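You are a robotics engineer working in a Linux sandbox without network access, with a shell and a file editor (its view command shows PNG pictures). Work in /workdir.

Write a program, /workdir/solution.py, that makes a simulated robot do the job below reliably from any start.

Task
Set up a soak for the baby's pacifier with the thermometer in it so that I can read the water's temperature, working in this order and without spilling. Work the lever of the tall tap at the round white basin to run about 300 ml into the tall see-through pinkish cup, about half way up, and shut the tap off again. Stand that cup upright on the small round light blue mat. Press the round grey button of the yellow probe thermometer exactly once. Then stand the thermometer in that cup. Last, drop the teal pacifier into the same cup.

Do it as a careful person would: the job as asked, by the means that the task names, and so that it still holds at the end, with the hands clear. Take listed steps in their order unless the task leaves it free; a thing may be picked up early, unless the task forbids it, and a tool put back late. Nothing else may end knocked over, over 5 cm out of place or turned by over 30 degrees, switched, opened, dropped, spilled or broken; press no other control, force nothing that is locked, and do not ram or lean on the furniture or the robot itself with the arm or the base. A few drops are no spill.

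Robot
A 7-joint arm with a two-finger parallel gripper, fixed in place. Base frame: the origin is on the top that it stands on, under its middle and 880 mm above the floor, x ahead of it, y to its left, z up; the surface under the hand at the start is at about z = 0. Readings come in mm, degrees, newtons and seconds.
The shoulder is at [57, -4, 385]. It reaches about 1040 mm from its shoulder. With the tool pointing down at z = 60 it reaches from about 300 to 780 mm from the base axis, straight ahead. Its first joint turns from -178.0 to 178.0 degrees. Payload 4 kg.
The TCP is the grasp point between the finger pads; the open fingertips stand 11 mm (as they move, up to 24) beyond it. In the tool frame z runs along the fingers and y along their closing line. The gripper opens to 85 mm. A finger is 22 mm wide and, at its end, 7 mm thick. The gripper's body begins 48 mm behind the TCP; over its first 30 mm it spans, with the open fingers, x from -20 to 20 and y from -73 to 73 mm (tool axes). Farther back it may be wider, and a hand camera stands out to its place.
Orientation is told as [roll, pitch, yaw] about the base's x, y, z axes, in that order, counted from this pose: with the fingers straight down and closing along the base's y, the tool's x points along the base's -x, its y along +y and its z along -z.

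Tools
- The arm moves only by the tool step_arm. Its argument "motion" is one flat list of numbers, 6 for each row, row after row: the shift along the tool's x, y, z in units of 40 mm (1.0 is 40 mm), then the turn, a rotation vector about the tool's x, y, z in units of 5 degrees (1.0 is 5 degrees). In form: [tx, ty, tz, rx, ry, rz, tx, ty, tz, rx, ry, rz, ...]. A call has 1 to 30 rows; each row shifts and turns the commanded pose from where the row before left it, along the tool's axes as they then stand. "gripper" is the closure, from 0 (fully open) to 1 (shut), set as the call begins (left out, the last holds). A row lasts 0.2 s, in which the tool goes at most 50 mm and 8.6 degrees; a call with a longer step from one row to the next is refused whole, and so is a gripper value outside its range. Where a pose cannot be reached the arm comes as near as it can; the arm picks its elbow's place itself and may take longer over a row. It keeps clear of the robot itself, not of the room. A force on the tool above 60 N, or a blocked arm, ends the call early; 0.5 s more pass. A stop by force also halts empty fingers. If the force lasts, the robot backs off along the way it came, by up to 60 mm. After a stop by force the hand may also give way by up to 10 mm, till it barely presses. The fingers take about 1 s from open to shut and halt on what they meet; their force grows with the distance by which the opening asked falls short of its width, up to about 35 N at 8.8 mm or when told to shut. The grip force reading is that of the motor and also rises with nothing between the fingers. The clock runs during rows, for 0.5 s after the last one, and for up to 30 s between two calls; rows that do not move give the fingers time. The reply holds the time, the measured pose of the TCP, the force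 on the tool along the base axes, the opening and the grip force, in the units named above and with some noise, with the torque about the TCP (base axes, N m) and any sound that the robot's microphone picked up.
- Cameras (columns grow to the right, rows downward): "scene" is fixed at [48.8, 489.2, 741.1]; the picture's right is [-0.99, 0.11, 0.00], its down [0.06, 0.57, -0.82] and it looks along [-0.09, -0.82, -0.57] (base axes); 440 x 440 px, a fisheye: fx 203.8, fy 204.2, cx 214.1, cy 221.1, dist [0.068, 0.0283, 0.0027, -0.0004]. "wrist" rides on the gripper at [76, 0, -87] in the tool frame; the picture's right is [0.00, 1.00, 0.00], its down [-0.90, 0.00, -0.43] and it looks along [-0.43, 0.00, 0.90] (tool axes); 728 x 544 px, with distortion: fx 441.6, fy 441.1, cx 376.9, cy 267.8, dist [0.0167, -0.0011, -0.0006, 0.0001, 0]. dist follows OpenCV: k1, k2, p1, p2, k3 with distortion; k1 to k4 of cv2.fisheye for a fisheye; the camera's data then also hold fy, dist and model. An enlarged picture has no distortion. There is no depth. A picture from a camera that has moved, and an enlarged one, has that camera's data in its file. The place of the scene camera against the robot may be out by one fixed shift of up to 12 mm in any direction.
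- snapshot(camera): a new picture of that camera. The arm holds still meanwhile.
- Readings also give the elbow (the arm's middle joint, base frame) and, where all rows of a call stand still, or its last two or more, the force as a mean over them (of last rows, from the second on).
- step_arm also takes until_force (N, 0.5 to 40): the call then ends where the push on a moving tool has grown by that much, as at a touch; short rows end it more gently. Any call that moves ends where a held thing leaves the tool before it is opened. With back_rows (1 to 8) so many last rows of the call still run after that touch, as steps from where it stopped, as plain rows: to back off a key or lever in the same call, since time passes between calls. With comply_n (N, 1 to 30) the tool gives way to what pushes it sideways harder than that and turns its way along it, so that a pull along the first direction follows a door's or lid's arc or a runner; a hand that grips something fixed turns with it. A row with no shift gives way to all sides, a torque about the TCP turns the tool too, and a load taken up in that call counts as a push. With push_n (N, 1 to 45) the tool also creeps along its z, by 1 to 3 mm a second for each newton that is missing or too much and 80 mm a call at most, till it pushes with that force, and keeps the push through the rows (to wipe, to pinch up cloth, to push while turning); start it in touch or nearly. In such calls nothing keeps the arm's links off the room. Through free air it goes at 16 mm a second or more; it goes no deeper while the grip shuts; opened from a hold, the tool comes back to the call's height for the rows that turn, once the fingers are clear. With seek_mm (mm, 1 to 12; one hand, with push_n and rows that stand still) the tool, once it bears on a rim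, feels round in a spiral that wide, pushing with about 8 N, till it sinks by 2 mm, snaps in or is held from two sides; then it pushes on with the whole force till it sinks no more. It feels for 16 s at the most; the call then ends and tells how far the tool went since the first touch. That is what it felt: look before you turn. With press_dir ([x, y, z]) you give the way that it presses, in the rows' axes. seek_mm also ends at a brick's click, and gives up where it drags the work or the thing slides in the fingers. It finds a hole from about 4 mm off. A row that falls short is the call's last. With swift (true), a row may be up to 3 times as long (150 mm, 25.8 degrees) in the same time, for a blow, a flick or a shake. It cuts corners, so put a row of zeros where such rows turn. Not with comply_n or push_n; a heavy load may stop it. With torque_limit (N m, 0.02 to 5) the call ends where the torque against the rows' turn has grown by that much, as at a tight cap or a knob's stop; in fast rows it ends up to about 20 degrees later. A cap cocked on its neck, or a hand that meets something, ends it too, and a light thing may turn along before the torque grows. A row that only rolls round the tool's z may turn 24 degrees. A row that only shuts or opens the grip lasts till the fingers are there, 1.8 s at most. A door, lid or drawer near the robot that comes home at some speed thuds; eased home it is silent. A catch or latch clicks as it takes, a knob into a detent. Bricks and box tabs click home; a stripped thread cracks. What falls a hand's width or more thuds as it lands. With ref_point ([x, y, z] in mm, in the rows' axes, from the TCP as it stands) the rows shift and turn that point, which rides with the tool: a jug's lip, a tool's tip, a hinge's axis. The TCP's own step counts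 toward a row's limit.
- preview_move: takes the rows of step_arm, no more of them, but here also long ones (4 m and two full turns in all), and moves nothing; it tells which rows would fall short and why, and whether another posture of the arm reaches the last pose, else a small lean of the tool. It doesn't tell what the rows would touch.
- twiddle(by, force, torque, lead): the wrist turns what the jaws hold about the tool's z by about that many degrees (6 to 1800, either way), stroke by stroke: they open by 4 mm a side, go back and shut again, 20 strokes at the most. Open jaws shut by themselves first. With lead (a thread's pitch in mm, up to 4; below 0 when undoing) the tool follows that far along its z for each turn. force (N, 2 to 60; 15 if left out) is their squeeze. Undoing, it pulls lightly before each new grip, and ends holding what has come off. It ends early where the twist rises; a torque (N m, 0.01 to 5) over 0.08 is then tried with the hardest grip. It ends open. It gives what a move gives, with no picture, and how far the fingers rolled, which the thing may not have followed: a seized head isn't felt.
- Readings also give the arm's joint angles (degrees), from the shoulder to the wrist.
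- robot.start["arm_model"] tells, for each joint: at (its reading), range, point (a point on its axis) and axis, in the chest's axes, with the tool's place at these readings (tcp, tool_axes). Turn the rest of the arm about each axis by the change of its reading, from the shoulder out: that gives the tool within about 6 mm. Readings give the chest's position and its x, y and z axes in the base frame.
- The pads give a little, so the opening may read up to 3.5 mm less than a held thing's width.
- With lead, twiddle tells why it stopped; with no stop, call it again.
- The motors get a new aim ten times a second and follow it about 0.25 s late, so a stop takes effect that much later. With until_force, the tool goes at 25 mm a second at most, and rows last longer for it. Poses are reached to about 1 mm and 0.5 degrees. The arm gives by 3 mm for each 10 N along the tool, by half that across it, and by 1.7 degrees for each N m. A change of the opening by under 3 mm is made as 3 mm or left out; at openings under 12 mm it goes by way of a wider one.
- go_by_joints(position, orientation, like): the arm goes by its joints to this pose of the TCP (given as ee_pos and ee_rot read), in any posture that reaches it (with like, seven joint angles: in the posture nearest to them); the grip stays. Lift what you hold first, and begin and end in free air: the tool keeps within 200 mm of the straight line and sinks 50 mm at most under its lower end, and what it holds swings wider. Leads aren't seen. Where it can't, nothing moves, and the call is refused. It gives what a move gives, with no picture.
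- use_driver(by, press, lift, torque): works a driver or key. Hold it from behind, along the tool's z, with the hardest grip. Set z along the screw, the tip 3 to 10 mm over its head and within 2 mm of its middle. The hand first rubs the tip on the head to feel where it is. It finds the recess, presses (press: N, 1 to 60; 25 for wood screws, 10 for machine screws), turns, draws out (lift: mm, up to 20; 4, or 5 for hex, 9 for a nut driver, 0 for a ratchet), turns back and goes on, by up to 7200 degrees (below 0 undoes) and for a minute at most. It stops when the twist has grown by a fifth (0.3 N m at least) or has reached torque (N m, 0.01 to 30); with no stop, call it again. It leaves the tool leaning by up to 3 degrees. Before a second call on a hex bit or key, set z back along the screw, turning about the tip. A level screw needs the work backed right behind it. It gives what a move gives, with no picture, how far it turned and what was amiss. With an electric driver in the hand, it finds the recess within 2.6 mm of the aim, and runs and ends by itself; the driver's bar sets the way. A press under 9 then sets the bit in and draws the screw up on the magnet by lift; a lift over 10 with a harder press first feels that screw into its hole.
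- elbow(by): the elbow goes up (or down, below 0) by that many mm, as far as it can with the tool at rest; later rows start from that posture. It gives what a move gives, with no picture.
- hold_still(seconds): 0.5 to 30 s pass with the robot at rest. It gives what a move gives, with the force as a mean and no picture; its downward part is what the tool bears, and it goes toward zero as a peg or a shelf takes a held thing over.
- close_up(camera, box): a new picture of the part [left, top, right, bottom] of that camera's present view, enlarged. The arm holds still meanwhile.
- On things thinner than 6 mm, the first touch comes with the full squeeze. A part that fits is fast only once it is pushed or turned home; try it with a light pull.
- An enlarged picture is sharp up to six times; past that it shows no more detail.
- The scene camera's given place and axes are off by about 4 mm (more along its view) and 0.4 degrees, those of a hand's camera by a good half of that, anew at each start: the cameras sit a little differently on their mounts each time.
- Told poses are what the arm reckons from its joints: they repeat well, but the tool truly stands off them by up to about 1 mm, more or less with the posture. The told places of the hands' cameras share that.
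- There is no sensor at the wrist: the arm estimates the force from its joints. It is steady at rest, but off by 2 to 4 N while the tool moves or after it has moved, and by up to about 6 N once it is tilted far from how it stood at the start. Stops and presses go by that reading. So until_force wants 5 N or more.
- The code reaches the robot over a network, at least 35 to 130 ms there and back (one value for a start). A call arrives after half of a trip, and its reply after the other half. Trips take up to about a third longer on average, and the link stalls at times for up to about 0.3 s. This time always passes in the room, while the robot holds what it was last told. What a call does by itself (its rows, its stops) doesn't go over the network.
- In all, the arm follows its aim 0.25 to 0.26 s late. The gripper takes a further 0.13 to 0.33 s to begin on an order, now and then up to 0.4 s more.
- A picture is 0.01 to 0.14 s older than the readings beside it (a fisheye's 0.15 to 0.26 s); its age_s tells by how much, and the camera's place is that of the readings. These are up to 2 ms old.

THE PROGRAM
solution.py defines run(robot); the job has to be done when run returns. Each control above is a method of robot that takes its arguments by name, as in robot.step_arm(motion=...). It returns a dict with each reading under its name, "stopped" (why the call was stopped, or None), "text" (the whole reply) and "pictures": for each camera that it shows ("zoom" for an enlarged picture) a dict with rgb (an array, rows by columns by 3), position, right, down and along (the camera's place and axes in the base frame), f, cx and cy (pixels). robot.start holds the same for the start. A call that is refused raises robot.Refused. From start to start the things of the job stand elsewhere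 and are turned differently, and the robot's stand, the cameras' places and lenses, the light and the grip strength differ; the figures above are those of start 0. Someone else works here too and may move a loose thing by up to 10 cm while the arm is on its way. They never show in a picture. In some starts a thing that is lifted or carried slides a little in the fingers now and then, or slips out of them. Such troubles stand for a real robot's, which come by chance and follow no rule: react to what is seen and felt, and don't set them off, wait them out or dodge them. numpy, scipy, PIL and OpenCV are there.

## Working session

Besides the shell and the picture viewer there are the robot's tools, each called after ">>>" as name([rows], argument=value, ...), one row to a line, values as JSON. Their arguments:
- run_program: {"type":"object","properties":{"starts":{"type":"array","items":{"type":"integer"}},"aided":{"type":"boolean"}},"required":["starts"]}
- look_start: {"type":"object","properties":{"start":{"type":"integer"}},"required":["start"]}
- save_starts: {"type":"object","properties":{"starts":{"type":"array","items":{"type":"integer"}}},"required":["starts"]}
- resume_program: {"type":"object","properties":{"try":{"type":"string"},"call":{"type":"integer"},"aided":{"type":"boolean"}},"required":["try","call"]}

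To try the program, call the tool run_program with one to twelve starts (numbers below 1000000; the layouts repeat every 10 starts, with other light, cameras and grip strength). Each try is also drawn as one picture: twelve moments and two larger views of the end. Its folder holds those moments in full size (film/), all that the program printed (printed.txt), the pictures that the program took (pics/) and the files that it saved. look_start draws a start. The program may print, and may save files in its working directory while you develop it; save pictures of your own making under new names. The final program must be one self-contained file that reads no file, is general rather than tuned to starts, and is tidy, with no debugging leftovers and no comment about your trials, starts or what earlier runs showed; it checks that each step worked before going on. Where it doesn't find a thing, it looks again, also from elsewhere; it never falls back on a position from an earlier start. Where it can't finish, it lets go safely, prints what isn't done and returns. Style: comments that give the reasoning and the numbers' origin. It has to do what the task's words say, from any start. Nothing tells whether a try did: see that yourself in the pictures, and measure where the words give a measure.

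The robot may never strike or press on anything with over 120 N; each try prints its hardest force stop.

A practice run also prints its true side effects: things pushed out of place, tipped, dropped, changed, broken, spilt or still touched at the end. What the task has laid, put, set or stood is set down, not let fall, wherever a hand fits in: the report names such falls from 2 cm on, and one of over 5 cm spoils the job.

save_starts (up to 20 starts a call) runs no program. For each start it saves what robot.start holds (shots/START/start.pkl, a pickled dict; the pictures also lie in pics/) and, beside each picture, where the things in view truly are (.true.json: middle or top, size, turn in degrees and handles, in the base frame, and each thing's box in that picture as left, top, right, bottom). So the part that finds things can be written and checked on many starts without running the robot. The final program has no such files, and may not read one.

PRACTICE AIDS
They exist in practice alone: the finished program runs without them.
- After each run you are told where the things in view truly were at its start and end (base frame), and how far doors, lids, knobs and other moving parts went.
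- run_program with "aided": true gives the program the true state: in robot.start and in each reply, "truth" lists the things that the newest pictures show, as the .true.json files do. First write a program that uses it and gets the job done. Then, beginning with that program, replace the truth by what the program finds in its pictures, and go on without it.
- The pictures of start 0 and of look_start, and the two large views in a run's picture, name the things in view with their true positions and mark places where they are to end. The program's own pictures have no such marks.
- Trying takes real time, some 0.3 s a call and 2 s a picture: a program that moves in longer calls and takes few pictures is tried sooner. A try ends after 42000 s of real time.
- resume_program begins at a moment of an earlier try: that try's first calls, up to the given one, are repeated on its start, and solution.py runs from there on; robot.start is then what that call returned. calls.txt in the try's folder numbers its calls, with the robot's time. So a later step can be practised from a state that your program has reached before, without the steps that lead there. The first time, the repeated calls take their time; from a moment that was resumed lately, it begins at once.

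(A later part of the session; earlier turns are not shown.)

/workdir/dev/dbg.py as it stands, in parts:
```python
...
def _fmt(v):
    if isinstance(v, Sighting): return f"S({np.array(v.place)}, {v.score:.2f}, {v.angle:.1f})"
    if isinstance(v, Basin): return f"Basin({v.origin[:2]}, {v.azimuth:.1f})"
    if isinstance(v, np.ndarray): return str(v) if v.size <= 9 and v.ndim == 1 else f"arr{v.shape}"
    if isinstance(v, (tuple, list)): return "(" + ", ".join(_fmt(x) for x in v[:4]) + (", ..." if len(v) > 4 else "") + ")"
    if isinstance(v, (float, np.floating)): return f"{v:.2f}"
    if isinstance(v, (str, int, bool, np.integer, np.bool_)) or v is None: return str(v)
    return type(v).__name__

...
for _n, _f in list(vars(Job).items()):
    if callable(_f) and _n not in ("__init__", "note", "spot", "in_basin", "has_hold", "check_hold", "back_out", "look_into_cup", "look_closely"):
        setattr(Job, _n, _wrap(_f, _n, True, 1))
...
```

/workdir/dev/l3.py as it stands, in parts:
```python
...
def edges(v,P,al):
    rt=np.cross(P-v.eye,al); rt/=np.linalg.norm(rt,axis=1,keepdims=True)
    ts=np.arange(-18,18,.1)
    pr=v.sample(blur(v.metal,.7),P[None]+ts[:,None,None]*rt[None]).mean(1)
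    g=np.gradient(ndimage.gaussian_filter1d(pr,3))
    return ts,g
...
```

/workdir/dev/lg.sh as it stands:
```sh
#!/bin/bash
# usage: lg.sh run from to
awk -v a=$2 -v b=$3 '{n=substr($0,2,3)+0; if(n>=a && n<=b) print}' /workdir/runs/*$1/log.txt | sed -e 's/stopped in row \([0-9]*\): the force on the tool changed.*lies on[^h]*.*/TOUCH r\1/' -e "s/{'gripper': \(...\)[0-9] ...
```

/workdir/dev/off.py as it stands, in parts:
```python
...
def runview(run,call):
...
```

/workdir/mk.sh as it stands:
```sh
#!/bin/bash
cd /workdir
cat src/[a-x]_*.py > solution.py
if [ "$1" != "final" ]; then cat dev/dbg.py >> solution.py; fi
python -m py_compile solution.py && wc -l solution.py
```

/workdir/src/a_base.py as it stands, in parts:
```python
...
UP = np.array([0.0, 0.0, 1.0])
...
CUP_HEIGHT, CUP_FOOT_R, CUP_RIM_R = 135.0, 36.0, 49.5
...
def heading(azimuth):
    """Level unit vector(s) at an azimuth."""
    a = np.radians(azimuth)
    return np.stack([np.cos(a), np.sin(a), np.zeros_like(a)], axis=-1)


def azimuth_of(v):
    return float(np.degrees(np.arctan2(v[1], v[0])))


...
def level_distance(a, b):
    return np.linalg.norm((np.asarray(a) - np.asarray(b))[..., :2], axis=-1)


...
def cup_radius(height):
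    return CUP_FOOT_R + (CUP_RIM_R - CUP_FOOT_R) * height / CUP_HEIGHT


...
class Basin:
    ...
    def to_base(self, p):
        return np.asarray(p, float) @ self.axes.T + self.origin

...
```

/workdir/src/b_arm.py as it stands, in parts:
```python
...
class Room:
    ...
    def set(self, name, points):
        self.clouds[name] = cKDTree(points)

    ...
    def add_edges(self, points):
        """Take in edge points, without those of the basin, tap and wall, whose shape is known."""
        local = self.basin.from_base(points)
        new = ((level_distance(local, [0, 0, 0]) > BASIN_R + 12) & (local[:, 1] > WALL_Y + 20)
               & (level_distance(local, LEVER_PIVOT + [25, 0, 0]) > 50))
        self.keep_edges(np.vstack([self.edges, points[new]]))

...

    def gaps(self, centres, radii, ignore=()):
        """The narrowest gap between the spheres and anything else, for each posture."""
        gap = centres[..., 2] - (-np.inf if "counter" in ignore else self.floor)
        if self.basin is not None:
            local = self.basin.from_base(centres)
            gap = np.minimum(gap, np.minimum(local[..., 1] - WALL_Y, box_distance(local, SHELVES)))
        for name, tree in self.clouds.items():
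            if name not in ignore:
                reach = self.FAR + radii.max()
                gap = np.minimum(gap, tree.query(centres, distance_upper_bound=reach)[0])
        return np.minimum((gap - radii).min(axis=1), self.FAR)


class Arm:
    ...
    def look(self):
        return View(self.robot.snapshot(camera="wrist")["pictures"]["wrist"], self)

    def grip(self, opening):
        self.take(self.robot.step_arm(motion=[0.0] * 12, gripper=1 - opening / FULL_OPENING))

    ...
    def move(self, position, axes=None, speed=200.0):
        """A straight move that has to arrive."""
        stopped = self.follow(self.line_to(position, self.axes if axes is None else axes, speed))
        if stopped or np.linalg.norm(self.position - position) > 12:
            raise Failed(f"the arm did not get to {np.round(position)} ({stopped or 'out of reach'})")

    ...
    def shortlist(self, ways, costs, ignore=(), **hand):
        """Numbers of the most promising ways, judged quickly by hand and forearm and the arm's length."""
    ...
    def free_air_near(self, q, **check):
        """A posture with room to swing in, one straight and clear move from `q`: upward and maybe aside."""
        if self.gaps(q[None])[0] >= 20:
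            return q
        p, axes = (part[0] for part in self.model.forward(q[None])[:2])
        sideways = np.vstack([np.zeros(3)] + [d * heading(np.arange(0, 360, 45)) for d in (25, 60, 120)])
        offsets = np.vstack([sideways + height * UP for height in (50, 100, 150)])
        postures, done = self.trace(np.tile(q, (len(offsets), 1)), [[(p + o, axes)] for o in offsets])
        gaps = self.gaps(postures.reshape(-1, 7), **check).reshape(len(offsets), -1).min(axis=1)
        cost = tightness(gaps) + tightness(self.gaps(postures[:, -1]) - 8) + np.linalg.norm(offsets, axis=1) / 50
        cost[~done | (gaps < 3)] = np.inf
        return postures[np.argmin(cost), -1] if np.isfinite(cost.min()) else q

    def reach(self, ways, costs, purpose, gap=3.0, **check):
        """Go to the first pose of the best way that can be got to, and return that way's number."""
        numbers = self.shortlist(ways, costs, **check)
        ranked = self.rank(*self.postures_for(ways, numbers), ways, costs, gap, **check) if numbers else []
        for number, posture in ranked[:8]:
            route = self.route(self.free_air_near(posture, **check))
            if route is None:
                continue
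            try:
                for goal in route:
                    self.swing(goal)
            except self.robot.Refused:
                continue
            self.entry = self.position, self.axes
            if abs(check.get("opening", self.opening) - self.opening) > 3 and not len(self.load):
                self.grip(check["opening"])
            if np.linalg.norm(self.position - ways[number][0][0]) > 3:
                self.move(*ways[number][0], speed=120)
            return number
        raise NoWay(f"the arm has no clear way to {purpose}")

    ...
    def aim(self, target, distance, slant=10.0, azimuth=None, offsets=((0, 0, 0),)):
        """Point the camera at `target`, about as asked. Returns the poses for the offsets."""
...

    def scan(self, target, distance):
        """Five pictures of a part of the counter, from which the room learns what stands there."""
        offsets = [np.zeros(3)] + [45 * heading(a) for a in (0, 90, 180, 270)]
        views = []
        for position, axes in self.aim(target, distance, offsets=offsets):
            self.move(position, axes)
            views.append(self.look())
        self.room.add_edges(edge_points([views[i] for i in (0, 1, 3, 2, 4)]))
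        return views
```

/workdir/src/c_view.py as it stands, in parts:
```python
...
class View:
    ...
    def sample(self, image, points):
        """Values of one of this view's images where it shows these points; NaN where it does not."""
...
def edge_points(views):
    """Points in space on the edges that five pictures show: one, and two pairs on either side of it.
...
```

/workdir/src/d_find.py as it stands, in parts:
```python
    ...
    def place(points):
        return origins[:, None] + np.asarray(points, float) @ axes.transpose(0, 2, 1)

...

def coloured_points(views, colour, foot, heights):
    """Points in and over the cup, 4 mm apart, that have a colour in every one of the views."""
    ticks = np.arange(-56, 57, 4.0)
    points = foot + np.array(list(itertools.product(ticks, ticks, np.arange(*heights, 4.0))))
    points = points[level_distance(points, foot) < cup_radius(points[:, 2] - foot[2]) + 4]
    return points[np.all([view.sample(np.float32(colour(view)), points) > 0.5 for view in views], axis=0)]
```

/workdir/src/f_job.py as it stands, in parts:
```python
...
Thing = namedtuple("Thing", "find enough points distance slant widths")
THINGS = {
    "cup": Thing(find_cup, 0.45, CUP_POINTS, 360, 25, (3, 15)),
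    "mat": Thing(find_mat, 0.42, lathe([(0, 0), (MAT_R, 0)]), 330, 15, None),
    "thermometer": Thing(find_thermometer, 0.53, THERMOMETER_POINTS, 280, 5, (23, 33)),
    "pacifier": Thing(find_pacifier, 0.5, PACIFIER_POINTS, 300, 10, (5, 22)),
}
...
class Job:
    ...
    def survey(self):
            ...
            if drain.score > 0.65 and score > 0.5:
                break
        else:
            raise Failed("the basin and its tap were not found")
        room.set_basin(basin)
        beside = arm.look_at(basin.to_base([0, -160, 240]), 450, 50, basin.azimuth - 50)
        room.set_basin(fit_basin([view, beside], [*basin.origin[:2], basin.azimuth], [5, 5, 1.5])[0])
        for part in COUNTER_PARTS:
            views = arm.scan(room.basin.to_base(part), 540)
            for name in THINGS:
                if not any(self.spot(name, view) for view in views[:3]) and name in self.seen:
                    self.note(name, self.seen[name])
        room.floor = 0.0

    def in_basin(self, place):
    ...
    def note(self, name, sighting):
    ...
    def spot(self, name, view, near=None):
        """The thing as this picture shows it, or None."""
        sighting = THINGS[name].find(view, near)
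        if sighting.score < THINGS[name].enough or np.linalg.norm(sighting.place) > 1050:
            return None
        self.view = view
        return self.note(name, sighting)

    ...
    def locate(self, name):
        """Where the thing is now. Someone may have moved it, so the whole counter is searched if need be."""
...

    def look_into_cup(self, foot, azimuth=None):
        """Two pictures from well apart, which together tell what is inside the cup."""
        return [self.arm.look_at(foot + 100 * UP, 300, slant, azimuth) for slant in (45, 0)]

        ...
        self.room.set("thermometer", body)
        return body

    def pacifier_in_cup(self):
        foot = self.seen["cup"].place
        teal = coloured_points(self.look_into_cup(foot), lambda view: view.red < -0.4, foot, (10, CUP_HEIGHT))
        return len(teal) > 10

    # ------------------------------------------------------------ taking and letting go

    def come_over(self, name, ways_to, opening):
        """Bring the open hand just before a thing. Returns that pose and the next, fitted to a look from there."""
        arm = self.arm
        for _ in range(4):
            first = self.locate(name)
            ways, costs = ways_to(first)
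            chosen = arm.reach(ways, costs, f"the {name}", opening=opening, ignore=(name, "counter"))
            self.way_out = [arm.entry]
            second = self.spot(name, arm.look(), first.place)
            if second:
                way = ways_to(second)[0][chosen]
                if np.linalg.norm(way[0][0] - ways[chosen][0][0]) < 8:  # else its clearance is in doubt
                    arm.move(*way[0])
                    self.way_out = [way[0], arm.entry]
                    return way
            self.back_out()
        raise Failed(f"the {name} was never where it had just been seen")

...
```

View /tmp/m.png

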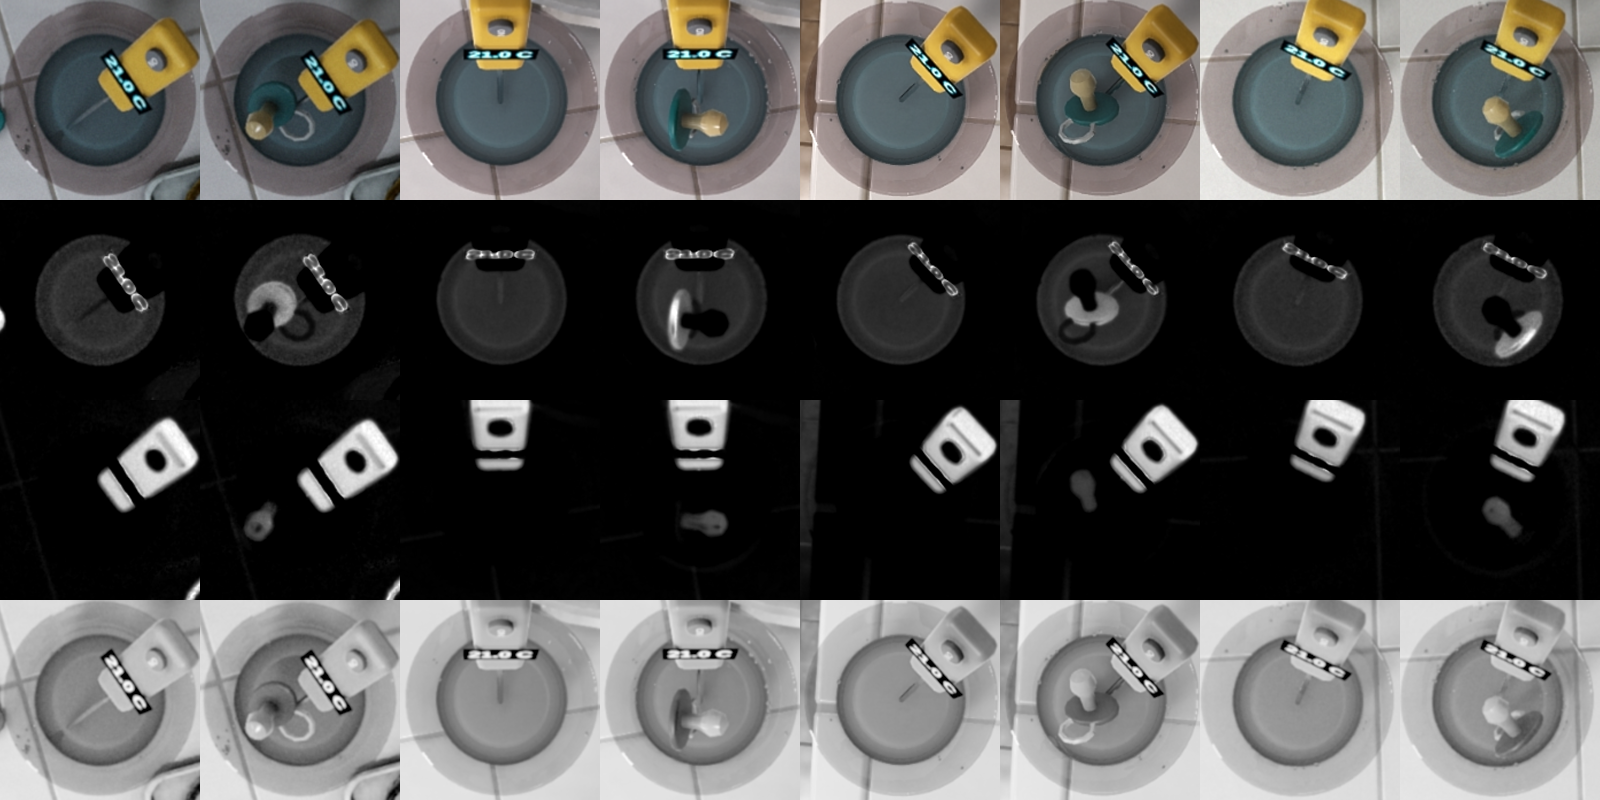

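```bash
cd /workdir; python - <<'EOF'
p='src/b_arm.py'
s=open(p).read()
old=s[s.index("    def scan(self"):]
new='''    def look_from_above(self, target, distance, azimuths, spread):
        """Pictures from over a target: one from `spread` toward each azimuth, or for None from the middle."""
        offsets = [np.zeros(3) if a is None else spread * heading(a) for a in azimuths]
        views = []
        for pose in self.aim(target, distance, offsets=offsets):
            if views:
                self.move(*pose)
            views.append(self.look())
        return views
'''
s=s.replace(old,new)
s=s.replace("""        if self.gaps(q[None])[0] >= 20:
            return q""","""        if self.gaps(q[None])[0] >= 35:
            return q""")
s=s.replace("""        numbers = self.shortlist(ways, costs, **check)
        ranked =""","""        opening = self.opening if len(self.load) else check.get("opening", self.opening)
        if opening < self.opening - 3:  # the hand travels as narrow as it can
            self.grip(opening)
        numbers = self.shortlist(ways, costs, **check)
        ranked =""")
s=s.replace("""            if abs(check.get("opening", self.opening) - self.opening) > 3 and not len(self.load):
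                self.grip(check["opening"])
""","""            if opening > self.opening + 3:
                self.grip(opening)
""")
s=s.replace('''    def gaps(self, centres, radii, ignore=()):''','''    def crowded(self, place):
        """Whether something higher than the fingers are long stands within a hand's width of a place."""
        return np.any((level_distance(self.edges, place) < 150) & (self.edges[:, 2] > 60))

    def gaps(self, centres, radii, ignore=()):''')
open(p,'w').write(s)

p='src/d_find.py'
s=open(p).read()
old=s[s.index("def coloured_points"):]
new='''def pacifier_colours(view):
    """Broad patches of the shield's teal or the teat's cream: not the digits, nor a fringe of yellow."""
    teal, cream = (view.red < -0.4) & (view.light < -0.3), (view.blue < -0.1) & (view.blue > -0.4)
    return ndimage.binary_opening(teal, np.ones((5, 5))) | ndimage.binary_opening(cream, np.ones((5, 5)))


'''+old
s=s.replace(old,new)
open(p,'w').write(s)

p='src/f_job.py'
s=open(p).read()
s=s.replace('Thing(find_cup, 0.45,','Thing(find_cup, 0.52,')
s=s.replace("""            views = arm.scan(room.basin.to_base(part), 540)
            for name in THINGS:
                if not any(self.spot(name, view) for view in views[:3]) and name in self.seen:
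                    self.note(name, self.seen[name])
        room.floor = 0.0
""","""            self.scan(room.basin.to_base(part), 540, THINGS)
        room.floor = 0.0

    def scan(self, target, distance, wanted=()):
        \"\"\"Five pictures, from which the room learns what stands there. Of each wanted thing the best sight is kept.\"\"\"
        views = self.arm.look_from_above(target, distance, (None, 0, 90, 180, 270), 45)
        self.room.add_edges(edge_points([views[i] for i in (0, 1, 3, 2, 4)]))
        for name, view in itertools.product(wanted, views[:3]):
            sighting = THINGS[name].find(view)
            if sighting.score > (self.seen[name].score if name in self.seen else THINGS[name].enough):
                self.seen[name] = sighting
        for name, sighting in self.seen.items():
            self.note(name, sighting)
""")
s=s.replace("""        if sighting.score < THINGS[name].enough or np.linalg.norm(sighting.place) > 1050:
            return None
""","""        expected = near is not None and level_distance(sighting.place, near) < 20  # then less proof will do
        if sighting.score < THINGS[name].enough * (0.8 if expected else 1.0):
            return None
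""")
old=s[s.index("    def look_into_cup"):s.index("    # ------------------------------------------------------------ taking")]
new='''    def coloured_in_cup(self, colour, heights):
        """Points in the cup that have a colour in two pictures, taken 120 mm apart."""
        foot = self.seen["cup"].place
        views = self.arm.look_from_above(foot + 100 * UP, 300, azimuth_of(foot) + np.array([90, -90]), 60)
        return coloured_points(views, colour, foot, heights)

    def thermometer_in_cup(self):
        """Points of the yellow body where it stands in the cup, or None if it does not."""
        body = self.coloured_in_cup(lambda view: view.yellow > 0.35, (80, 185))
        if len(body) < 150:  # the body alone would fill about 500
            return None
        self.seen.pop("thermometer", None)
        self.room.set("thermometer", body)
        return body

    def pacifier_in_cup(self):
        return len(self.coloured_in_cup(pacifier_colours, (10, CUP_HEIGHT))) > 15

'''
s=s.replace(old,new)
s=s.replace("""            first = self.locate(name)
            ways, costs = ways_to(first)
""","""            first = self.locate(name)
            if self.room.crowded(first.place):  # from farther off, tall things hide their own far sides
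                self.scan(first.place, 380)
            ways, costs = ways_to(first)
""")
open(p,'w').write(s)
EOF
sed -i 's/"look_into_cup", /"coloured_in_cup", /' dev/dbg.py
cat > dev/l11.py <<'EOF'
exec(open('/workdir/dev/off.py').read())
for r,cs,foot in (('101',((177,180),(196,198),(205,207)),[533,-152,4]),('103',((168,170),(185,187),(194,196)),[527,369,4]),('104',((176,178),(186,189),(191,193)),[518,41,4]),('017_start0',((169,172),(188,190),(197,199)),[629,-34,4])):
    print(r,[len(coloured_points([runview(r,c) for c in p],pacifier_colours,np.array(foot,float),(10,135))) for p in cs])
EOF
python dev/l11.py; ./mk.sh
```

```text
101 [0, 211, 1085]
103 [0, 5, 504]
104 [78, 445, 1037]
017_start0 [0, 0, 535]
1688 solution.py
```

```bash
cd /workdir; python - <<'EOF'
p='src/d_find.py'
s=open(p).read()
old=s[s.index("def coloured_points"):]
new='''def coloured_points(views, colour, foot, heights):
    """Points in and round the cup, 4 mm apart, that have a colour in every one of the views."""
    ticks = np.arange(-88, 89, 4.0)
    points = foot + np.array(list(itertools.product(ticks, ticks, np.arange(*heights, 4.0))))
    return points[np.all([view.sample(np.float32(colour(view)), points) > 0.5 for view in views], axis=0)]
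'''
s=s.replace(old,new)
open(p,'w').write(s)
p='src/f_job.py'
s=open(p).read()
old=s[s.index("    def coloured_in_cup"):s.index("    # ------------------------------------------------------------ taking")]
new='''    def coloured_in_cup(self, colour, heights):
        """Points that have a colour in two pictures from 120 mm apart, or None if their bulk is not in the cup."""
        foot = self.seen["cup"].place
        views = self.arm.look_from_above(foot + 100 * UP, 300, azimuth_of(foot) + np.array([90, -90]), 60)
        points = coloured_points(views, colour, foot, heights)
        if len(points) < 50:  # the teat alone fills about 100
            return None
        middle = np.median(points, axis=0) - foot
        return points if level_distance(middle, np.zeros(3)) < cup_radius(middle[2]) - 5 else None

    def thermometer_in_cup(self):
        """Points of the yellow body where it stands in the cup, or None if it does not."""
        body = self.coloured_in_cup(lambda view: view.yellow > 0.35, (80, 185))
        if body is not None:
            self.seen.pop("thermometer", None)
            self.room.set("thermometer", body)
        return body

    def pacifier_in_cup(self):
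        return self.coloured_in_cup(pacifier_colours, (0, CUP_HEIGHT)) is not None

'''
s=s.replace(old,new)
open(p,'w').write(s)
p='dev/dbg.py'
s=open(p).read()
s=s.replace('''else f"arr{v.shape}"''','''else f"arr{v.shape}" + (str(np.median(v, axis=0)) if v.ndim == 2 and len(v) > 3 else "")''')
open(p,'w').write(s)
EOF
./mk.sh
```

```text
1690 solution.py
```

>>> run_program(starts=[112,113,116,117,118,119,110,114])

```text
start 112: the program ran to its end; ended at 236 s after 107 calls; force stops 0; side effects: clear cup is still touched; picture: runs/019_start112/film.png
truly, at the start (base frame, mm): measuring cup middle [548.0, -447.0, 68.0], turned -134.0 degrees; drip mat middle [325.0, -572.0, 2.0], turned 3.0 degrees; probe thermometer middle [273.0, -269.0, 7.0], turned -46.0 degrees; pacifier middle [401.0, -471.0, 17.0], turned -112.0 degrees
truly, at the end (base frame, mm): measuring cup middle [429.0, -850.0, 86.0], turned -151.0 degrees; drip mat middle [325.0, -572.0, 2.0], turned 3.0 degrees; probe thermometer middle [273.0, -269.0, 7.0], turned -46.0 degrees; counter tap middle [273.0, -952.0, 152.0], turned to 0.0 degrees (shut 0.0, open 45.0); automatic soap dispenser middle [174.0, -696.0, 85.0], turned 135.0 degrees; battery cover middle [140.0, -730.0, 162.0], turned to -0.0 degrees (shut 0.0, open 120.0); rechargeable battery middle [177.0, -643.0, 25.0], turned 135.0 degrees; rinse cup middle [799.0, -756.0, 35.0], turned -135.0 degrees; battery middle [163.0, -601.0, 25.0], turned 135.0 degrees; gold bangle middle [209.0, -527.0, 9.0], turned 135.0 degrees; jewelry dish middle [180.0, -498.0, 7.0], turned 135.0 degrees
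truly, parts that move: battery cover turns from 0 (shut) to 120 (open) degrees: -0 at the start, -0 to -0 on the way, -0 at the end; counter tap turns from 0 (shut) to 45 (open) degrees: 0 at the start, 0 to 13.3 on the way, 0 at the end; ultrasonic cleaner lid turns from 0 (shut) to 105 (open) degrees: -0 at the start, -0 to -0 on the way, -0 at the end; ultrasonic cleaner start button slides from 0 (shut) to 3 (open) mm: -0 at the start, -0 to -0 on the way, -0 at the end; electric toothbrush start button slides from 0 (shut) to 2 (open) mm: -0 at the start, -0 to -0 on the way, -0 at the end; probe thermometer start button slides from 0 (shut) to 2 (open) mm: -0 at the start, -0 to -0 on the way, -0 at the end
The cup holds about 287 ml.
Trying to stand the cup on the mat: the arm did not get to [ 462. -821.  164.] (out of reach).
Trying to stand the cup on the mat: the arm has no clear way to carry the cup.
Trying to stand the cup on the mat: the arm has no clear way to carry the cup.
Trying to stand the cup on the mat: the arm has no clear way to carry the cup.
Trying to stand the cup on the mat: the arm has no clear way to carry the cup.
Not done: stand the cup on the mat; press the thermometer's button; stand the thermometer in the cup; drop the pacifier into the cup.

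start 113: the program ran to its end; ended at 423 s after 215 calls; force stops 0; side effects: none; picture: runs/019_start113/film.png
truly, at the start (base frame, mm): measuring cup middle [445.0, 513.0, 68.0], turned 59.0 degrees; drip mat middle [524.0, 367.0, 2.0], turned 84.0 degrees; probe thermometer middle [262.0, 224.0, 7.0], turned -158.0 degrees; pacifier middle [758.0, 72.0, 17.0], turned -97.0 degrees; lens solution bottle middle [496.0, -231.0, 546.0], turned -117.0 degrees; toothpaste tube middle [606.0, -170.0, 558.0], turned -141.0 degrees; toothpaste tube middle [651.0, -75.0, 558.0], turned -126.0 degrees; worn toothbrush head middle [334.0, -108.0, 186.0], turned -135.0 degrees; face wash tube lid middle [410.0, -316.0, 483.0], turned to -0.0 degrees (shut 0.0, open 150.0); lens solution bottle middle [551.0, -286.0, 546.0], turned -147.0 degrees; lens solution bottle lid middle [496.0, -231.0, 616.0], turned to -0.0 degrees (shut 0.0, open 150.0); toothpaste tube middle [704.0, -129.0, 558.0], turned -146.0 degrees; face wash tube middle [410.0, -316.0, 558.0], turned -147.0 degrees; ultrasonic cleaner lid middle [540.0, -45.0, 106.0], turned to -0.0 degrees (shut 0.0, open 105.0); lens solution bottle lid middle [551.0, -285.0, 616.0], turned to -0.0 degrees (shut 0.0, open 150.0); toothbrush charger plug middle [577.0, -308.0, 210.0], turned -135.0 degrees
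truly, at the end (base frame, mm): measuring cup middle [530.0, 371.0, 72.0], turned 31.0 degrees; drip mat middle [524.0, 367.0, 2.0], turned 84.0 degrees; probe thermometer start button middle [556.0, 391.0, 164.0], slid to -0.0 (shut 0.0, open 2.0); probe thermometer middle [548.0, 386.0, 91.0], turned -144.0 degrees; pacifier middle [522.0, 360.0, 67.0], turned -48.0 degrees; battery cover middle [692.0, 101.0, 162.0], turned to -0.0 degrees (shut 0.0, open 120.0); gold bangle middle [491.0, 173.0, 9.0], turned -135.0 degrees; automatic soap dispenser middle [661.0, 138.0, 85.0], turned -139.0 degrees; rechargeable battery middle [608.0, 142.0, 25.0], turned -135.0 degrees; jewelry dish middle [463.0, 145.0, 7.0], turned -135.0 degrees; silver brooch middle [453.0, 99.0, 11.0], turned -135.0 degrees; ultrasonic cleaner lid middle [540.0, -45.0, 106.0], turned to -0.0 degrees (shut 0.0, open 105.0); dental retainer middle [368.0, 46.0, 5.0], turned -115.0 degrees; ultrasonic cleaner middle [531.0, -35.0, 50.0], turned -135.0 degrees; worn toothbrush head middle [334.0, -108.0, 186.0], turned -135.0 degrees; counter tap middle [916.0, 238.0, 152.0], turned to 0.0 degrees (shut 0.0, open 45.0)
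truly, parts that move: face wash tube lid turns from 0 (shut) to 150 (open) degrees: -0 at the start, -0 to -0 on the way, -0 at the end; lens solution bottle lid turns from 0 (shut) to 150 (open) degrees: -0 at the start, -0 to -0 on the way, -0 at the end; ultrasonic cleaner lid turns from 0 (shut) to 105 (open) degrees: -0 at the start, -0 to -0 on the way, -0 at the end; lens solution bottle lid turns from 0 (shut) to 150 (open) degrees: -0 at the start, -0 to -0 on the way, -0 at the end; toothpaste tube lid turns from 0 (shut) to 150 (open) degrees: -0 at the start, -0 to -0 on the way, -0 at the end; toothpaste tube lid turns from 0 (shut) to 150 (open) degrees: -0 at the start, -0 to -0 on the way, -0 at the end; face wash tube lid turns from 0 (shut) to 150 (open) degrees: -0 at the start, -0 to -0 on the way, -0 at the end; face wash tube lid turns from 0 (shut) to 150 (open) degrees: -0 at the start, -0 to -0 on the way, -0 at the end
The cup holds about 305 ml.
All done.

start 116: the program ran to its end; ended at 433 s after 215 calls; force stops 0; side effects: none; picture: runs/019_start116/film.png
truly, at the start (base frame, mm): measuring cup middle [682.0, 56.0, 68.0], turned 118.0 degrees; drip mat middle [498.0, -72.0, 2.0], turned -133.0 degrees; probe thermometer middle [370.0, 42.0, 7.0], turned -62.0 degrees; pacifier middle [617.0, -94.0, 17.0], turned -12.0 degrees; battery cover middle [515.0, -418.0, 162.0], turned to -0.0 degrees (shut 0.0, open 120.0); toothpaste tube middle [357.0, -514.0, 558.0], turned -171.0 degrees; automatic soap dispenser middle [515.0, -369.0, 85.0], turned 180.0 degrees; ultrasonic cleaner lid middle [300.0, -414.0, 106.0], turned to -0.0 degrees (shut 0.0, open 105.0); toothpaste tube middle [258.0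, -549.0, 558.0], turned 174.0 degrees; battery middle [440.0, -310.0, 25.0], turned 180.0 degrees; rechargeable battery middle [480.0, -330.0, 25.0], turned 180.0 degrees; battery charger plug middle [400.0, -626.0, 210.0], turned 180.0 degrees; gold bangle middle [420.0, -225.0, 9.0], turned 180.0 degrees; jewelry dish middle [380.0, -225.0, 7.0], turned 180.0 degrees; silver brooch middle [340.0, -250.0, 11.0], turned 180.0 degrees; ultrasonic cleaner middle [300.0, -400.0, 50.0], turned 180.0 degrees
truly, at the end (base frame, mm): measuring cup middle [501.0, -72.0, 72.0], turned 52.0 degrees; drip mat middle [498.0, -72.0, 2.0], turned -133.0 degrees; probe thermometer start button middle [530.0, -54.0, 153.0], slid to -0.0 (shut 0.0, open 2.0); probe thermometer middle [508.0, -67.0, 84.0], turned -147.0 degrees; pacifier middle [481.0, -90.0, 66.0], turned -87.0 degrees; gold bangle middle [420.0, -225.0, 9.0], turned 180.0 degrees; jewelry dish middle [380.0, -225.0, 7.0], turned 180.0 degrees; silver brooch middle [340.0, -250.0, 11.0], turned 180.0 degrees; battery middle [440.0, -310.0, 25.0], turned 180.0 degrees; battery cover middle [515.0, -418.0, 162.0], turned to -0.0 degrees (shut 0.0, open 120.0); rechargeable battery middle [480.0, -330.0, 25.0], turned 180.0 degrees; dental retainer middle [243.0, -228.0, 5.0], turned -160.0 degrees; automatic soap dispenser middle [515.0, -369.0, 85.0], turned 180.0 degrees; ultrasonic cleaner lid middle [300.0, -414.0, 106.0], turned to -0.0 degrees (shut 0.0, open 105.0); worn toothbrush head middle [110.0, -313.0, 186.0], turned 180.0 degrees; retainer tablet middle [200.0, -285.0, 5.0], turned -90.0 degrees
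truly, parts that move: battery cover turns from 0 (shut) to 120 (open) degrees: -0 at the start, -0 to -0 on the way, -0 at the end; ultrasonic cleaner lid turns from 0 (shut) to 105 (open) degrees: -0 at the start, -0 to -0 on the way, -0 at the end; counter tap turns from 0 (shut) to 45 (open) degrees: 0 at the start, 0 to 13.1 on the way, 0 at the end; ultrasonic cleaner start button slides from 0 (shut) to 3 (open) mm: -0 at the start, -0 to -0 on the way, -0 at the end; probe thermometer start button slides from 0 (shut) to 2 (open) mm: -0 at the start, -0 to -0 on the way, -0 at the end; electric toothbrush start button slides from 0 (shut) to 2 (open) mm: -0 at the start, -0 to -0 on the way, -0 at the end; nail care drawer slides from 0 (shut) to 380 (open) mm: 0 at the start, 0 to 0 on the way, 0 at the end; tweezers leg turns from 0 (shut) to 6 (open) degrees: -0 at the start, -0 to -0 on the way, -0 at the end
The cup holds about 308 ml.
All done.

start 117: the program ran to its end; ended at 389 s after 175 calls; force stops 0; side effects: clear cup is still touched; picture: runs/019_start117/film.png
truly, at the start (base frame, mm): measuring cup middle [468.0, 552.0, 68.0], turned 61.0 degrees; drip mat middle [604.0, 341.0, 2.0], turned -65.0 degrees; probe thermometer start button middle [386.0, 228.0, 16.0], slid to -0.0 (shut 0.0, open 2.0); probe thermometer middle [324.0, 189.0, 7.0], turned -148.0 degrees; pacifier middle [770.0, 241.0, 17.0], turned 19.0 degrees; toothpaste tube middle [641.0, -135.0, 558.0], turned -141.0 degrees; worn toothbrush head middle [369.0, -72.0, 186.0], turned -135.0 degrees; lens solution bottle middle [531.0, -196.0, 546.0], turned -117.0 degrees; battery cover middle [730.0, 140.0, 162.0], turned to -0.0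 degrees (shut 0.0, open 120.0); ultrasonic cleaner lid middle [576.0, -10.0, 106.0], turned to -0.0 degrees (shut 0.0, open 105.0); ultrasonic cleaner start button middle [475.0, 6.0, 53.0], slid to -0.0 (shut 0.0, open 3.0)
truly, at the end (base frame, mm): measuring cup middle [861.0, 451.0, 81.0], turned 26.0 degrees; drip mat middle [604.0, 341.0, 2.0], turned -65.0 degrees; probe thermometer start button middle [386.0, 228.0, 16.0], slid to -0.0 (shut 0.0, open 2.0); probe thermometer middle [324.0, 189.0, 7.0], turned -148.0 degrees; pacifier middle [770.0, 241.0, 17.0], turned 19.0 degrees; counter tap middle [952.0, 273.0, 152.0], turned to 0.0 degrees (shut 0.0, open 45.0); rinse cup middle [756.0, 799.0, 35.0], turned -45.0 degrees; automatic soap dispenser middle [696.0, 174.0, 85.0], turned -135.0 degrees; battery cover middle [730.0, 140.0, 162.0], turned to -0.0 degrees (shut 0.0, open 120.0); rechargeable battery middle [643.0, 177.0, 25.0], turned -135.0 degrees; battery middle [601.0, 163.0, 25.0], turned -135.0 degrees; gold bangle middle [527.0, 209.0, 9.0], turned -135.0 degrees
truly, parts that move: probe thermometer start button slides from 0 (shut) to 2 (open) mm: -0 at the start, -0 to -0 on the way, -0 at the end; battery cover turns from 0 (shut) to 120 (open) degrees: -0 at the start, -0 to -0 on the way, -0 at the end; ultrasonic cleaner lid turns from 0 (shut) to 105 (open) degrees: -0 at the start, -0 to -0 on the way, -0 at the end; ultrasonic cleaner start button slides from 0 (shut) to 3 (open) mm: -0 at the start, -0 to -0 on the way, -0 at the end; counter tap turns from 0 (shut) to 45 (open) degrees: 0 at the start, 0 to 13.2 on the way, 0 at the end; electric toothbrush start button slides from 0 (shut) to 2 (open) mm: -0 at the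 start, -0 to -0 on the way, -0 at the end
The cup holds about 299 ml.
Trying to stand the cup on the mat: the arm has no clear way to carry the cup.
Trying to stand the cup on the mat: the arm has no clear way to carry the cup.
Trying to stand the cup on the mat: the arm did not get to [835. 469. 164.] (out of reach).
Trying to stand the cup on the mat: the arm did not get to [838. 488. 163.] (out of reach).
Trying to stand the cup on the mat: the arm has no clear way to carry the cup.
Not done: stand the cup on the mat; press the thermometer's button; stand the thermometer in the cup; drop the pacifier into the cup.

start 118: the program ran to its end; ended at 381 s after 191 calls; force stops 0; side effects: none; picture: runs/019_start118/film.png
truly, at the start (base frame, mm): measuring cup middle [531.0, 66.0, 68.0], turned -88.0 degrees; drip mat middle [705.0, -4.0, 2.0], turned 99.0 degrees; probe thermometer start button middle [294.0, -36.0, 16.0], slid to -0.0 (shut 0.0, open 2.0); probe thermometer middle [361.0, -66.0, 7.0], turned -25.0 degrees; pacifier middle [557.0, -193.0, 17.0], turned 139.0 degrees
truly, at the end (base frame, mm): measuring cup middle [705.0, -5.0, 72.0], turned -73.0 degrees; drip mat middle [705.0, -4.0, 2.0], turned 99.0 degrees; probe thermometer start button middle [738.0, -7.0, 163.0], slid to -0.0 (shut 0.0, open 2.0); probe thermometer middle [726.0, -7.0, 90.0], turned 179.0 degrees; gold bangle middle [420.0, -225.0, 9.0], turned 180.0 degrees; battery cover middle [515.0, -418.0, 162.0], turned to -0.0 degrees (shut 0.0, open 120.0); rechargeable battery middle [480.0, -330.0, 25.0], turned 180.0 degrees; automatic soap dispenser middle [515.0, -369.0, 85.0], turned 180.0 degrees; jewelry dish middle [380.0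, -225.0, 7.0], turned 180.0 degrees; silver brooch middle [340.0, -250.0, 11.0], turned 180.0 degrees
truly, parts that move: probe thermometer start button slides from 0 (shut) to 2 (open) mm: -0 at the start, -0 to -0 on the way, -0 at the end; toothpaste tube lid turns from 0 (shut) to 150 (open) degrees: -0 at the start, -0 to -0 on the way, -0 at the end; toothpaste tube lid turns from 0 (shut) to 150 (open) degrees: -0 at the start, -0 to -0 on the way, -0 at the end; lens solution bottle lid turns from 0 (shut) to 150 (open) degrees: -0 at the start, -0 to -0 on the way, -0 at the end; battery cover turns from 0 (shut) to 120 (open) degrees: -0 at the start, -0 to -0 on the way, -0 at the end; ultrasonic cleaner lid turns from 0 (shut) to 105 (open) degrees: -0 at the start, -0 to -0 on the way, -0 at the end; counter tap turns from 0 (shut) to 45 (open) degrees: 0 at the start, 0 to 13.2 on the way, 0 at the end; ultrasonic cleaner start button slides from 0 (shut) to 3 (open) mm: -0 at the start, -0 to -0 on the way, -0 at the end
The cup holds about 303 ml.
All done.

start 119: the program ran to its end; ended at 423 s after 216 calls; force stops 0; side effects: none; picture: runs/019_start119/film.png
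truly, at the start (base frame, mm): measuring cup middle [702.0, 64.0, 68.0], turned 26.0 degrees; drip mat middle [665.0, -208.0, 2.0], turned -107.0 degrees; probe thermometer start button middle [347.0, 57.0, 16.0], slid to -0.0 (shut 0.0, open 2.0); probe thermometer middle [329.0, -14.0, 7.0], turned -104.0 degrees; pacifier middle [703.0, -453.0, 17.0], turned -27.0 degrees
truly, at the end (base frame, mm): measuring cup middle [900.0, -300.0, 80.0], turned 21.0 degrees; drip mat middle [665.0, -208.0, 2.0], turned -107.0 degrees; probe thermometer start button middle [347.0, 57.0, 16.0], slid to -0.0 (shut 0.0, open 2.0); probe thermometer middle [329.0, -14.0, 7.0], turned -104.0 degrees; pacifier middle [703.0, -453.0, 17.0], turned -27.0 degrees; counter tap middle [866.0, -480.0, 152.0], turned to 0.0 degrees (shut 0.0, open 45.0); automatic soap dispenser middle [615.0, -369.0, 85.0], turned 180.0 degrees; battery charger plug middle [500.0, -626.0, 210.0], turned 180.0 degrees; rechargeable battery middle [580.0, -330.0, 25.0], turned 180.0 degrees; battery charger middle [545.0, -515.0, 21.0], turned 180.0 degrees; battery middle [540.0, -310.0, 25.0], turned 180.0 degrees; battery charger cord middle [499.0, -590.0, 59.0]; toothpaste tube middle [457.0, -514.0, 558.0], turned -171.0 degrees; ultrasonic cleaner lid middle [400.0, -414.0, 106.0], turned to -0.0 degrees (shut 0.0, open 105.0); gold bangle middle [520.0, -225.0, 9.0], turned 180.0 degrees
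truly, parts that move: probe thermometer start button slides from 0 (shut) to 2 (open) mm: -0 at the start, -0 to -0 on the way, -0 at the end; counter tap turns from 0 (shut) to 45 (open) degrees: 0 at the start, 0 to 12.8 on the way, 0 at the end; ultrasonic cleaner lid turns from 0 (shut) to 105 (open) degrees: -0 at the start, -0 to -0 on the way, -0 at the end; battery cover turns from 0 (shut) to 120 (open) degrees: -0 at the start, -0 to -0 on the way, -0 at the end; ultrasonic cleaner start button slides from 0 (shut) to 3 (open) mm: -0 at the start, -0 to -0 on the way, -0 at the end; electric toothbrush start button slides from 0 (shut) to 2 (open) mm: -0 at the start, -0 to -0 on the way, -0 at the end
Trying to run 300 ml into the cup: the tap may not be shut.
Trying to run 300 ml into the cup: the tap may not be shut.
Trying to run 300 ml into the cup: the tap may not be shut.
Trying to run 300 ml into the cup: the tap may not be shut.
Trying to run 300 ml into the cup: the tap may not be shut.
Not done: run 300 ml into the cup; stand the cup on the mat; press the thermometer's button; stand the thermometer in the cup; drop the pacifier into the cup.

start 110: the program ran to its end; ended at 410 s after 212 calls; force stops 0; side effects: none; picture: runs/019_start110/film.png
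truly, at the start (base frame, mm): measuring cup middle [739.0, 50.0, 68.0], turned -90.0 degrees; drip mat middle [627.0, -34.0, 2.0], turned -73.0 degrees; probe thermometer start button middle [333.0, -18.0, 16.0], slid to -0.0 (shut 0.0, open 2.0); probe thermometer middle [274.0, -62.0, 7.0], turned -143.0 degrees; pacifier middle [681.0, -233.0, 17.0], turned 180.0 degrees
truly, at the end (base frame, mm): measuring cup middle [627.0, -36.0, 72.0], turned -114.0 degrees; drip mat middle [627.0, -34.0, 2.0], turned -73.0 degrees; probe thermometer start button middle [658.0, -49.0, 154.0], slid to -0.0 (shut 0.0, open 2.0); probe thermometer middle [635.0, -39.0, 85.0], turned 156.0 degrees; pacifier middle [609.0, -21.0, 70.0], turned 165.0 degrees; gold bangle middle [520.0, -225.0, 9.0], turned -180.0 degrees; jewelry dish middle [480.0, -225.0, 7.0], turned -180.0 degrees; silver brooch middle [440.0, -250.0, 11.0], turned 180.0 degrees; battery middle [540.0, -310.0, 25.0], turned -180.0 degrees; rechargeable battery middle [580.0, -330.0, 25.0], turned -180.0 degrees; automatic soap dispenser middle [615.0, -369.0, 85.0], turned -180.0 degrees; dental retainer middle [343.0, -228.0, 5.0], turned -160.0 degrees; ultrasonic cleaner lid middle [400.0, -414.0, 106.0], turned to -0.0 degrees (shut 0.0, open 105.0); worn toothbrush head middle [210.0, -312.0, 186.0], turned 180.0 degrees; ultrasonic cleaner middle [400.0, -400.0, 50.0], turned -180.0 degrees
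truly, parts that move: probe thermometer start button slides from 0 (shut) to 2 (open) mm: -0 at the start, -0 to -0 on the way, -0 at the end; counter tap turns from 0 (shut) to 45 (open) degrees: 0 at the start, 0 to 13.1 on the way, 0 at the end; ultrasonic cleaner lid turns from 0 (shut) to 105 (open) degrees: -0 at the start, -0 to -0 on the way, -0 at the end; battery cover turns from 0 (shut) to 120 (open) degrees: -0 at the start, -0 to -0 on the way, -0 at the end; ultrasonic cleaner start button slides from 0 (shut) to 3 (open) mm: -0 at the start, -0 to -0 on the way, -0 at the end; electric toothbrush start button slides from 0 (shut) to 2 (open) mm: -0 at the start, -0 to -0 on the way, -0 at the end; nail care drawer slides from 0 (shut) to 380 (open) mm: 0 at the start, 0 to 0 on the way, 0 at the end; tweezers leg turns from 0 (shut) to 6 (open) degrees: -0 at the start, -0 to -0 on the way, -0 at the end
The cup holds about 300 ml.
All done.

start 114: the program ran to its end; ended at 261 s after 121 calls; force stops 0; side effects: clear cup is still touched; picture: runs/019_start114/film.png
truly, at the start (base frame, mm): measuring cup middle [814.0, 48.0, 68.0], turned -161.0 degrees; drip mat middle [516.0, 42.0, 2.0], turned 167.0 degrees; probe thermometer start button middle [373.0, 13.0, 16.0], slid to -0.0 (shut 0.0, open 2.0); probe thermometer middle [377.0, -60.0, 7.0], turned -87.0 degrees; pacifier middle [754.0, -435.0, 17.0], turned -55.0 degrees
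truly, at the end (base frame, mm): measuring cup middle [916.0, -306.0, 84.0], turned -151.0 degrees; drip mat middle [516.0, 42.0, 2.0], turned 167.0 degrees; probe thermometer middle [377.0, -60.0, 7.0], turned -87.0 degrees; counter tap middle [866.0, -480.0, 152.0], turned to 0.0 degrees (shut 0.0, open 45.0); automatic soap dispenser middle [615.0, -369.0, 85.0], turned 180.0 degrees; rinse cup middle [1100.0, 30.0, 35.0], turned -90.0 degrees; gold bangle middle [520.0, -225.0, 9.0], turned 180.0 degrees
truly, parts that move: probe thermometer start button slides from 0 (shut) to 2 (open) mm: -0 at the start, -0 to -0 on the way, -0 at the end; toothpaste tube lid turns from 0 (shut) to 150 (open) degrees: -0 at the start, -0 to -0 on the way, -0 at the end; toothpaste tube lid turns from 0 (shut) to 150 (open) degrees: -0 at the start, -0 to -0 on the way, -0 at the end; toothpaste tube lid turns from 0 (shut) to 150 (open) degrees: -0 at the start, -0 to -0 on the way, -0 at the end; counter tap turns from 0 (shut) to 45 (open) degrees: 0 at the start, 0 to 13.2 on the way, 0 at the end; ultrasonic cleaner lid turns from 0 (shut) to 105 (open) degrees: -0 at the start, -0 to -0 on the way, -0 at the end; battery cover turns from 0 (shut) to 120 (open) degrees: -0 at the start, -0 to -0 on the way, -0 at the end; ultrasonic cleaner start button slides from 0 (shut) to 3 (open) mm: -0 at the start, -0 to -0 on the way, -0 at the end
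The cup holds about 310 ml.
Trying to stand the cup on the mat: the arm did not get to [ 921. -261.  164.] (out of reach).
Trying to stand the cup on the mat: the arm did not get to [ 928. -262.  164.] (out of reach).
Trying to stand the cup on the mat: the arm has no clear way to carry the cup.
Trying to stand the cup on the mat: the arm has no clear way to carry the cup.
Trying to stand the cup on the mat: the arm has no clear way to carry the cup.
Not done: stand the cup on the mat; press the thermometer's button; stand the thermometer in the cup; drop the pacifier into the cup.
```

```bash
cd /workdir; dev/lg.sh 112 90 108 | grep -v "snap\|> locate\|< locate\|make_sure"| head -40; echo; dev/lg.sh 114 92 112 | grep -v "snap\|> locate\|< locate\|make_sure" | head -50
```

```text
[ 90 206.2] step 2 g0.0 p [ 332.1 -661.1 221.4] w 85.3 F [-1.3 0.7 -0.1] 
[ 90 206.2] < reach look at [ 427. -851. 74.] way 0 of 90 cost 0.0 gap [60.] cpu 0.3
[ 91 206.2] < find_cup S([ 427.8 -850.7 12. ], 0.75, 0.0) 
[ 91 206.2] < cup_under_spout [ 427.8 -850.7 12. ] 
[ 91 206.2] > water_in_cup ()
[ 91 206.2] < water_level (66.19, 0.87) 
[ 91 206.2] < water_in_cup 286.73 
[ 91 206.2] > cup_on_mat ()
[ 92 209.5] go_b p [ 274. -481.4 209.3] w 85.3 F [-1.2 -0.4 -0.9] q [-76 31 -9 121 0 -4 9] 
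[ 92 209.5] < reach look at [ 325. -571. 4.] way 0 of 90 cost 0.0 gap [60.] cpu 0.3
[ 93 209.5] < find_mat S([ 324.7 -570.7 4. ], 0.78, 0.0) 
[ 93 209.5] > move_cup ([ 324.7 -570.7 4. ])
[ 93 209.5] > take (cup, function, 38)
[ 93 209.5] > come_over (cup, function, 38)
[ 94 212.8] go_b p [ 332.7 -660.9 221. ] w 85.3 F [-2. 1.4 0.8] q [-72 50 -2 108 9 -40 -2] 
[ 94 212.8] < reach look at [ 428. -851. 74.] way 0 of 90 cost 0.0 gap [60.] cpu 0.4
[ 95 212.8] < find_cup S([ 427.6 -850.8 12. ], 0.73, 0.0) 
[ 96 215.0] step 2 g0.5 p [ 332.5 -660.8 221.2] w 38.2 F [-2. 1.3 0.8] 
[ 97 220.8] go_b p [ 505.1 -780.2 264.3] w 38.2 F [-2. -0.4 0.1] q [-61 69 -3 26 1 46 11] 
[ 98 222.6] step 6 p [ 461.9 -823. 213.5] w 38.2 F [0.4 0.2 1.6] 
[ 98 222.6] < reach the cup way 1 of 11 cost 1.5 gap [19.] cpu 0.6
[ 99 222.6] < find_cup S([ 427.4 -849. 12. ], 0.68, 0.0) 
[100 223.8] step 1 p [ 461.8 -822.2 214.4] w 38.2 F [-1.9 0.1 1. ] 
[100 223.8] < come_over (([ 462.1 -821.1 214. ], arr(3, 3)), ([ 462.1 -821.1 139. ], arr(3, 3))) 
[101 227.6] step 16 {'until_force': 8} p [ 462. -820.8 138.2] w 38.2 F [0.3 0.7 2.3] 
[102 229.5] step 2 g1.0 p [ 461.9 -821. 138.8] w 7.9 F [-2.1 0.2 3.1] 
[102 229.5] < take ([-79.8 31.4 103.4], arr(3, 3)) 
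[103 230.9] step 4 p [ 459.9 -815.8 142.3] w 7.6 F [-0.7 0.4 -2.7] 
[103 230.9] < move_cup FAILED the arm did not get to [ 462. -821. 164.] (out of reach)
[103 230.9] < cup_on_mat FAILED the arm did not get to [ 462. -821. 164.] (out of reach)
[103 230.9] > recover ()
[104 232.0] step 2 g1.0 p [ 460. -816.8 144.9] w 7.6 F [-0.9 1. -1.4] 
[104 232.0] > carry_cup ([ 427.4 -849. 12. ])
[104 232.0] < carry_cup FAILED the arm has no clear way to carry the cup
[104 232.0] < recover FAILED the arm has no clear way to carry the cup
[104 232.0] > recover ()
[105 233.5] step 2 g1.0 p [ 460.3 -816.7 145. ] w 7.6 F [-1. 0.9 -1.9] 
[105 233.5] > carry_cup ([ 427.4 -849. 12. ])
[105 233.5] < carry_cup FAILED the arm has no clear way to carry the cup
[105 233.5] < recover FAILED the arm has no clear way to carry the cup

[ 92 201.0] < find_cup S([ 907.6 -305.4 12. ], 0.75, 0.0) 
[ 93 203.0] step 2 g0.5 p [ 705.9 -237.1 220.8] w 38.3 F [-0.5 0.6 -1.5] 
[ 94 208.8] go_b p [ 921.3 -203.4 264.4] w 38.3 F [-0.2 -1.9 -3.5] q [ -9 67 6 31 7 46 -10] 
[ 95 211.3] step 6 p [ 921.9 -262.9 214.3] w 38.3 F [ 2.7 -0.4 -1.3] 
[ 95 211.3] < reach the cup way 0 of 11 cost 0.0 gap [23.] cpu 0.5
[ 96 211.3] < find_cup S([ 906.7 -302.2 12. ], 0.67, 0.0) 
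[ 97 213.1] step 1 p [ 920.8 -260.1 213.1] w 38.3 F [ 1.1 1.4 -2.3] 
[ 97 213.1] < come_over (([ 920.8 -260. 214. ], arr(3, 3)), ([ 920.8 -260. 139. ], arr(3, 3))) 
[ 98 216.6] step 15 {'until_force': 8} p [ 921.3 -260.5 139.3] w 38.3 F [-0.6 -0.4 -0.8] 
[ 99 218.4] step 2 g1.0 p [ 921.1 -260.8 139.5] w 7.3 F [-1. -0.8 -0.2] 
[ 99 218.4] < take ([-81.3 31. 103. ], arr(3, 3)) 
[100 219.8] step 4 p [ 917.5 -258.6 150.5] w 6.9 F [-0.3 1.8 -6. ] 
[100 219.8] < move_cup FAILED the arm did not get to [ 921. -261. 164.] (out of reach)
[100 219.8] < cup_on_mat FAILED the arm did not get to [ 921. -261. 164.] (out of reach)
[100 219.8] > recover ()
[101 220.9] step 2 g1.0 p [ 921. -259.8 164.1] w 6.9 F [-0.2 0.5 -4.4] 
[101 220.9] > carry_cup ([ 906.7 -302.2 12. ])
[102 222.0] step 1 p [ 920.6 -259.8 163.4] w 6.9 F [-0.3 0.3 -4.4] 
[102 222.0] > set_down (([ 920.8 -260. 139. ], arr(3, 3)))
[103 224.9] step 12 {'until_force': 6} p [ 922.3 -260.8 139.6] w 6.9 F [ 1.1 -0.9 -1.4] TOUCH r12
[103 224.9] > release ((([ 920.8 -260. 214. ], arr(3, 3))))
[104 226.3] step 2 g0.5 p [ 921.6 -260. 139.6] w 37.6 F [ 0. 0. -2.9] 
[105 227.7] step 4 p [ 920.4 -260. 214.3] w 37.6 F [0.6 0.6 0.3] 
[105 227.7] > cup_on_mat ()
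[106 233.2] go_b p [460.4 36.5 225.9] w 37.6 F [ 4. -0.7 -1.9] q [ 4 18 -1 131 4 11 -5] 
[107 235.2] step 2 g0.0 p [460.2 36.5 224.9] w 85.1 F [ 2.7 0.3 -1.7] 
[107 235.2] < reach look at [518. 41. 4.] way 6 of 90 cost 8.0 gap [60.] cpu 0.3
[108 235.2] < find_mat S([518.3 41.1 4. ], 0.72, 0.0) 
[108 235.2] > move_cup ([518.3 41.1 4. ])
[108 235.2] > take (cup, function, 38)
[108 235.2] > come_over (cup, function, 38)
[109 239.5] go_b p [ 705. -234.9 220.8] w 85.1 F [-1.7 1.1 -1.2] q [-22 49 0 114 4 -44 -1] 
[109 239.5] < reach look at [ 907. -302. 74.] way 0 of 90 cost 0.0 gap [60.] cpu 0.4
[110 239.5] < find_cup S([ 913.7 -304.9 12. ], 0.75, 0.0) 
[111 241.5] step 2 g0.5 p [ 704.9 -235.3 221.4] w 37.6 F [-1.3 1.2 -1.7] 
[112 247.4] go_b p [ 928.2 -202.7 263.5] w 37.6 F [ 0. 0.1 -1.6] q [ -9 68 6 28 7 46 -10] 
```

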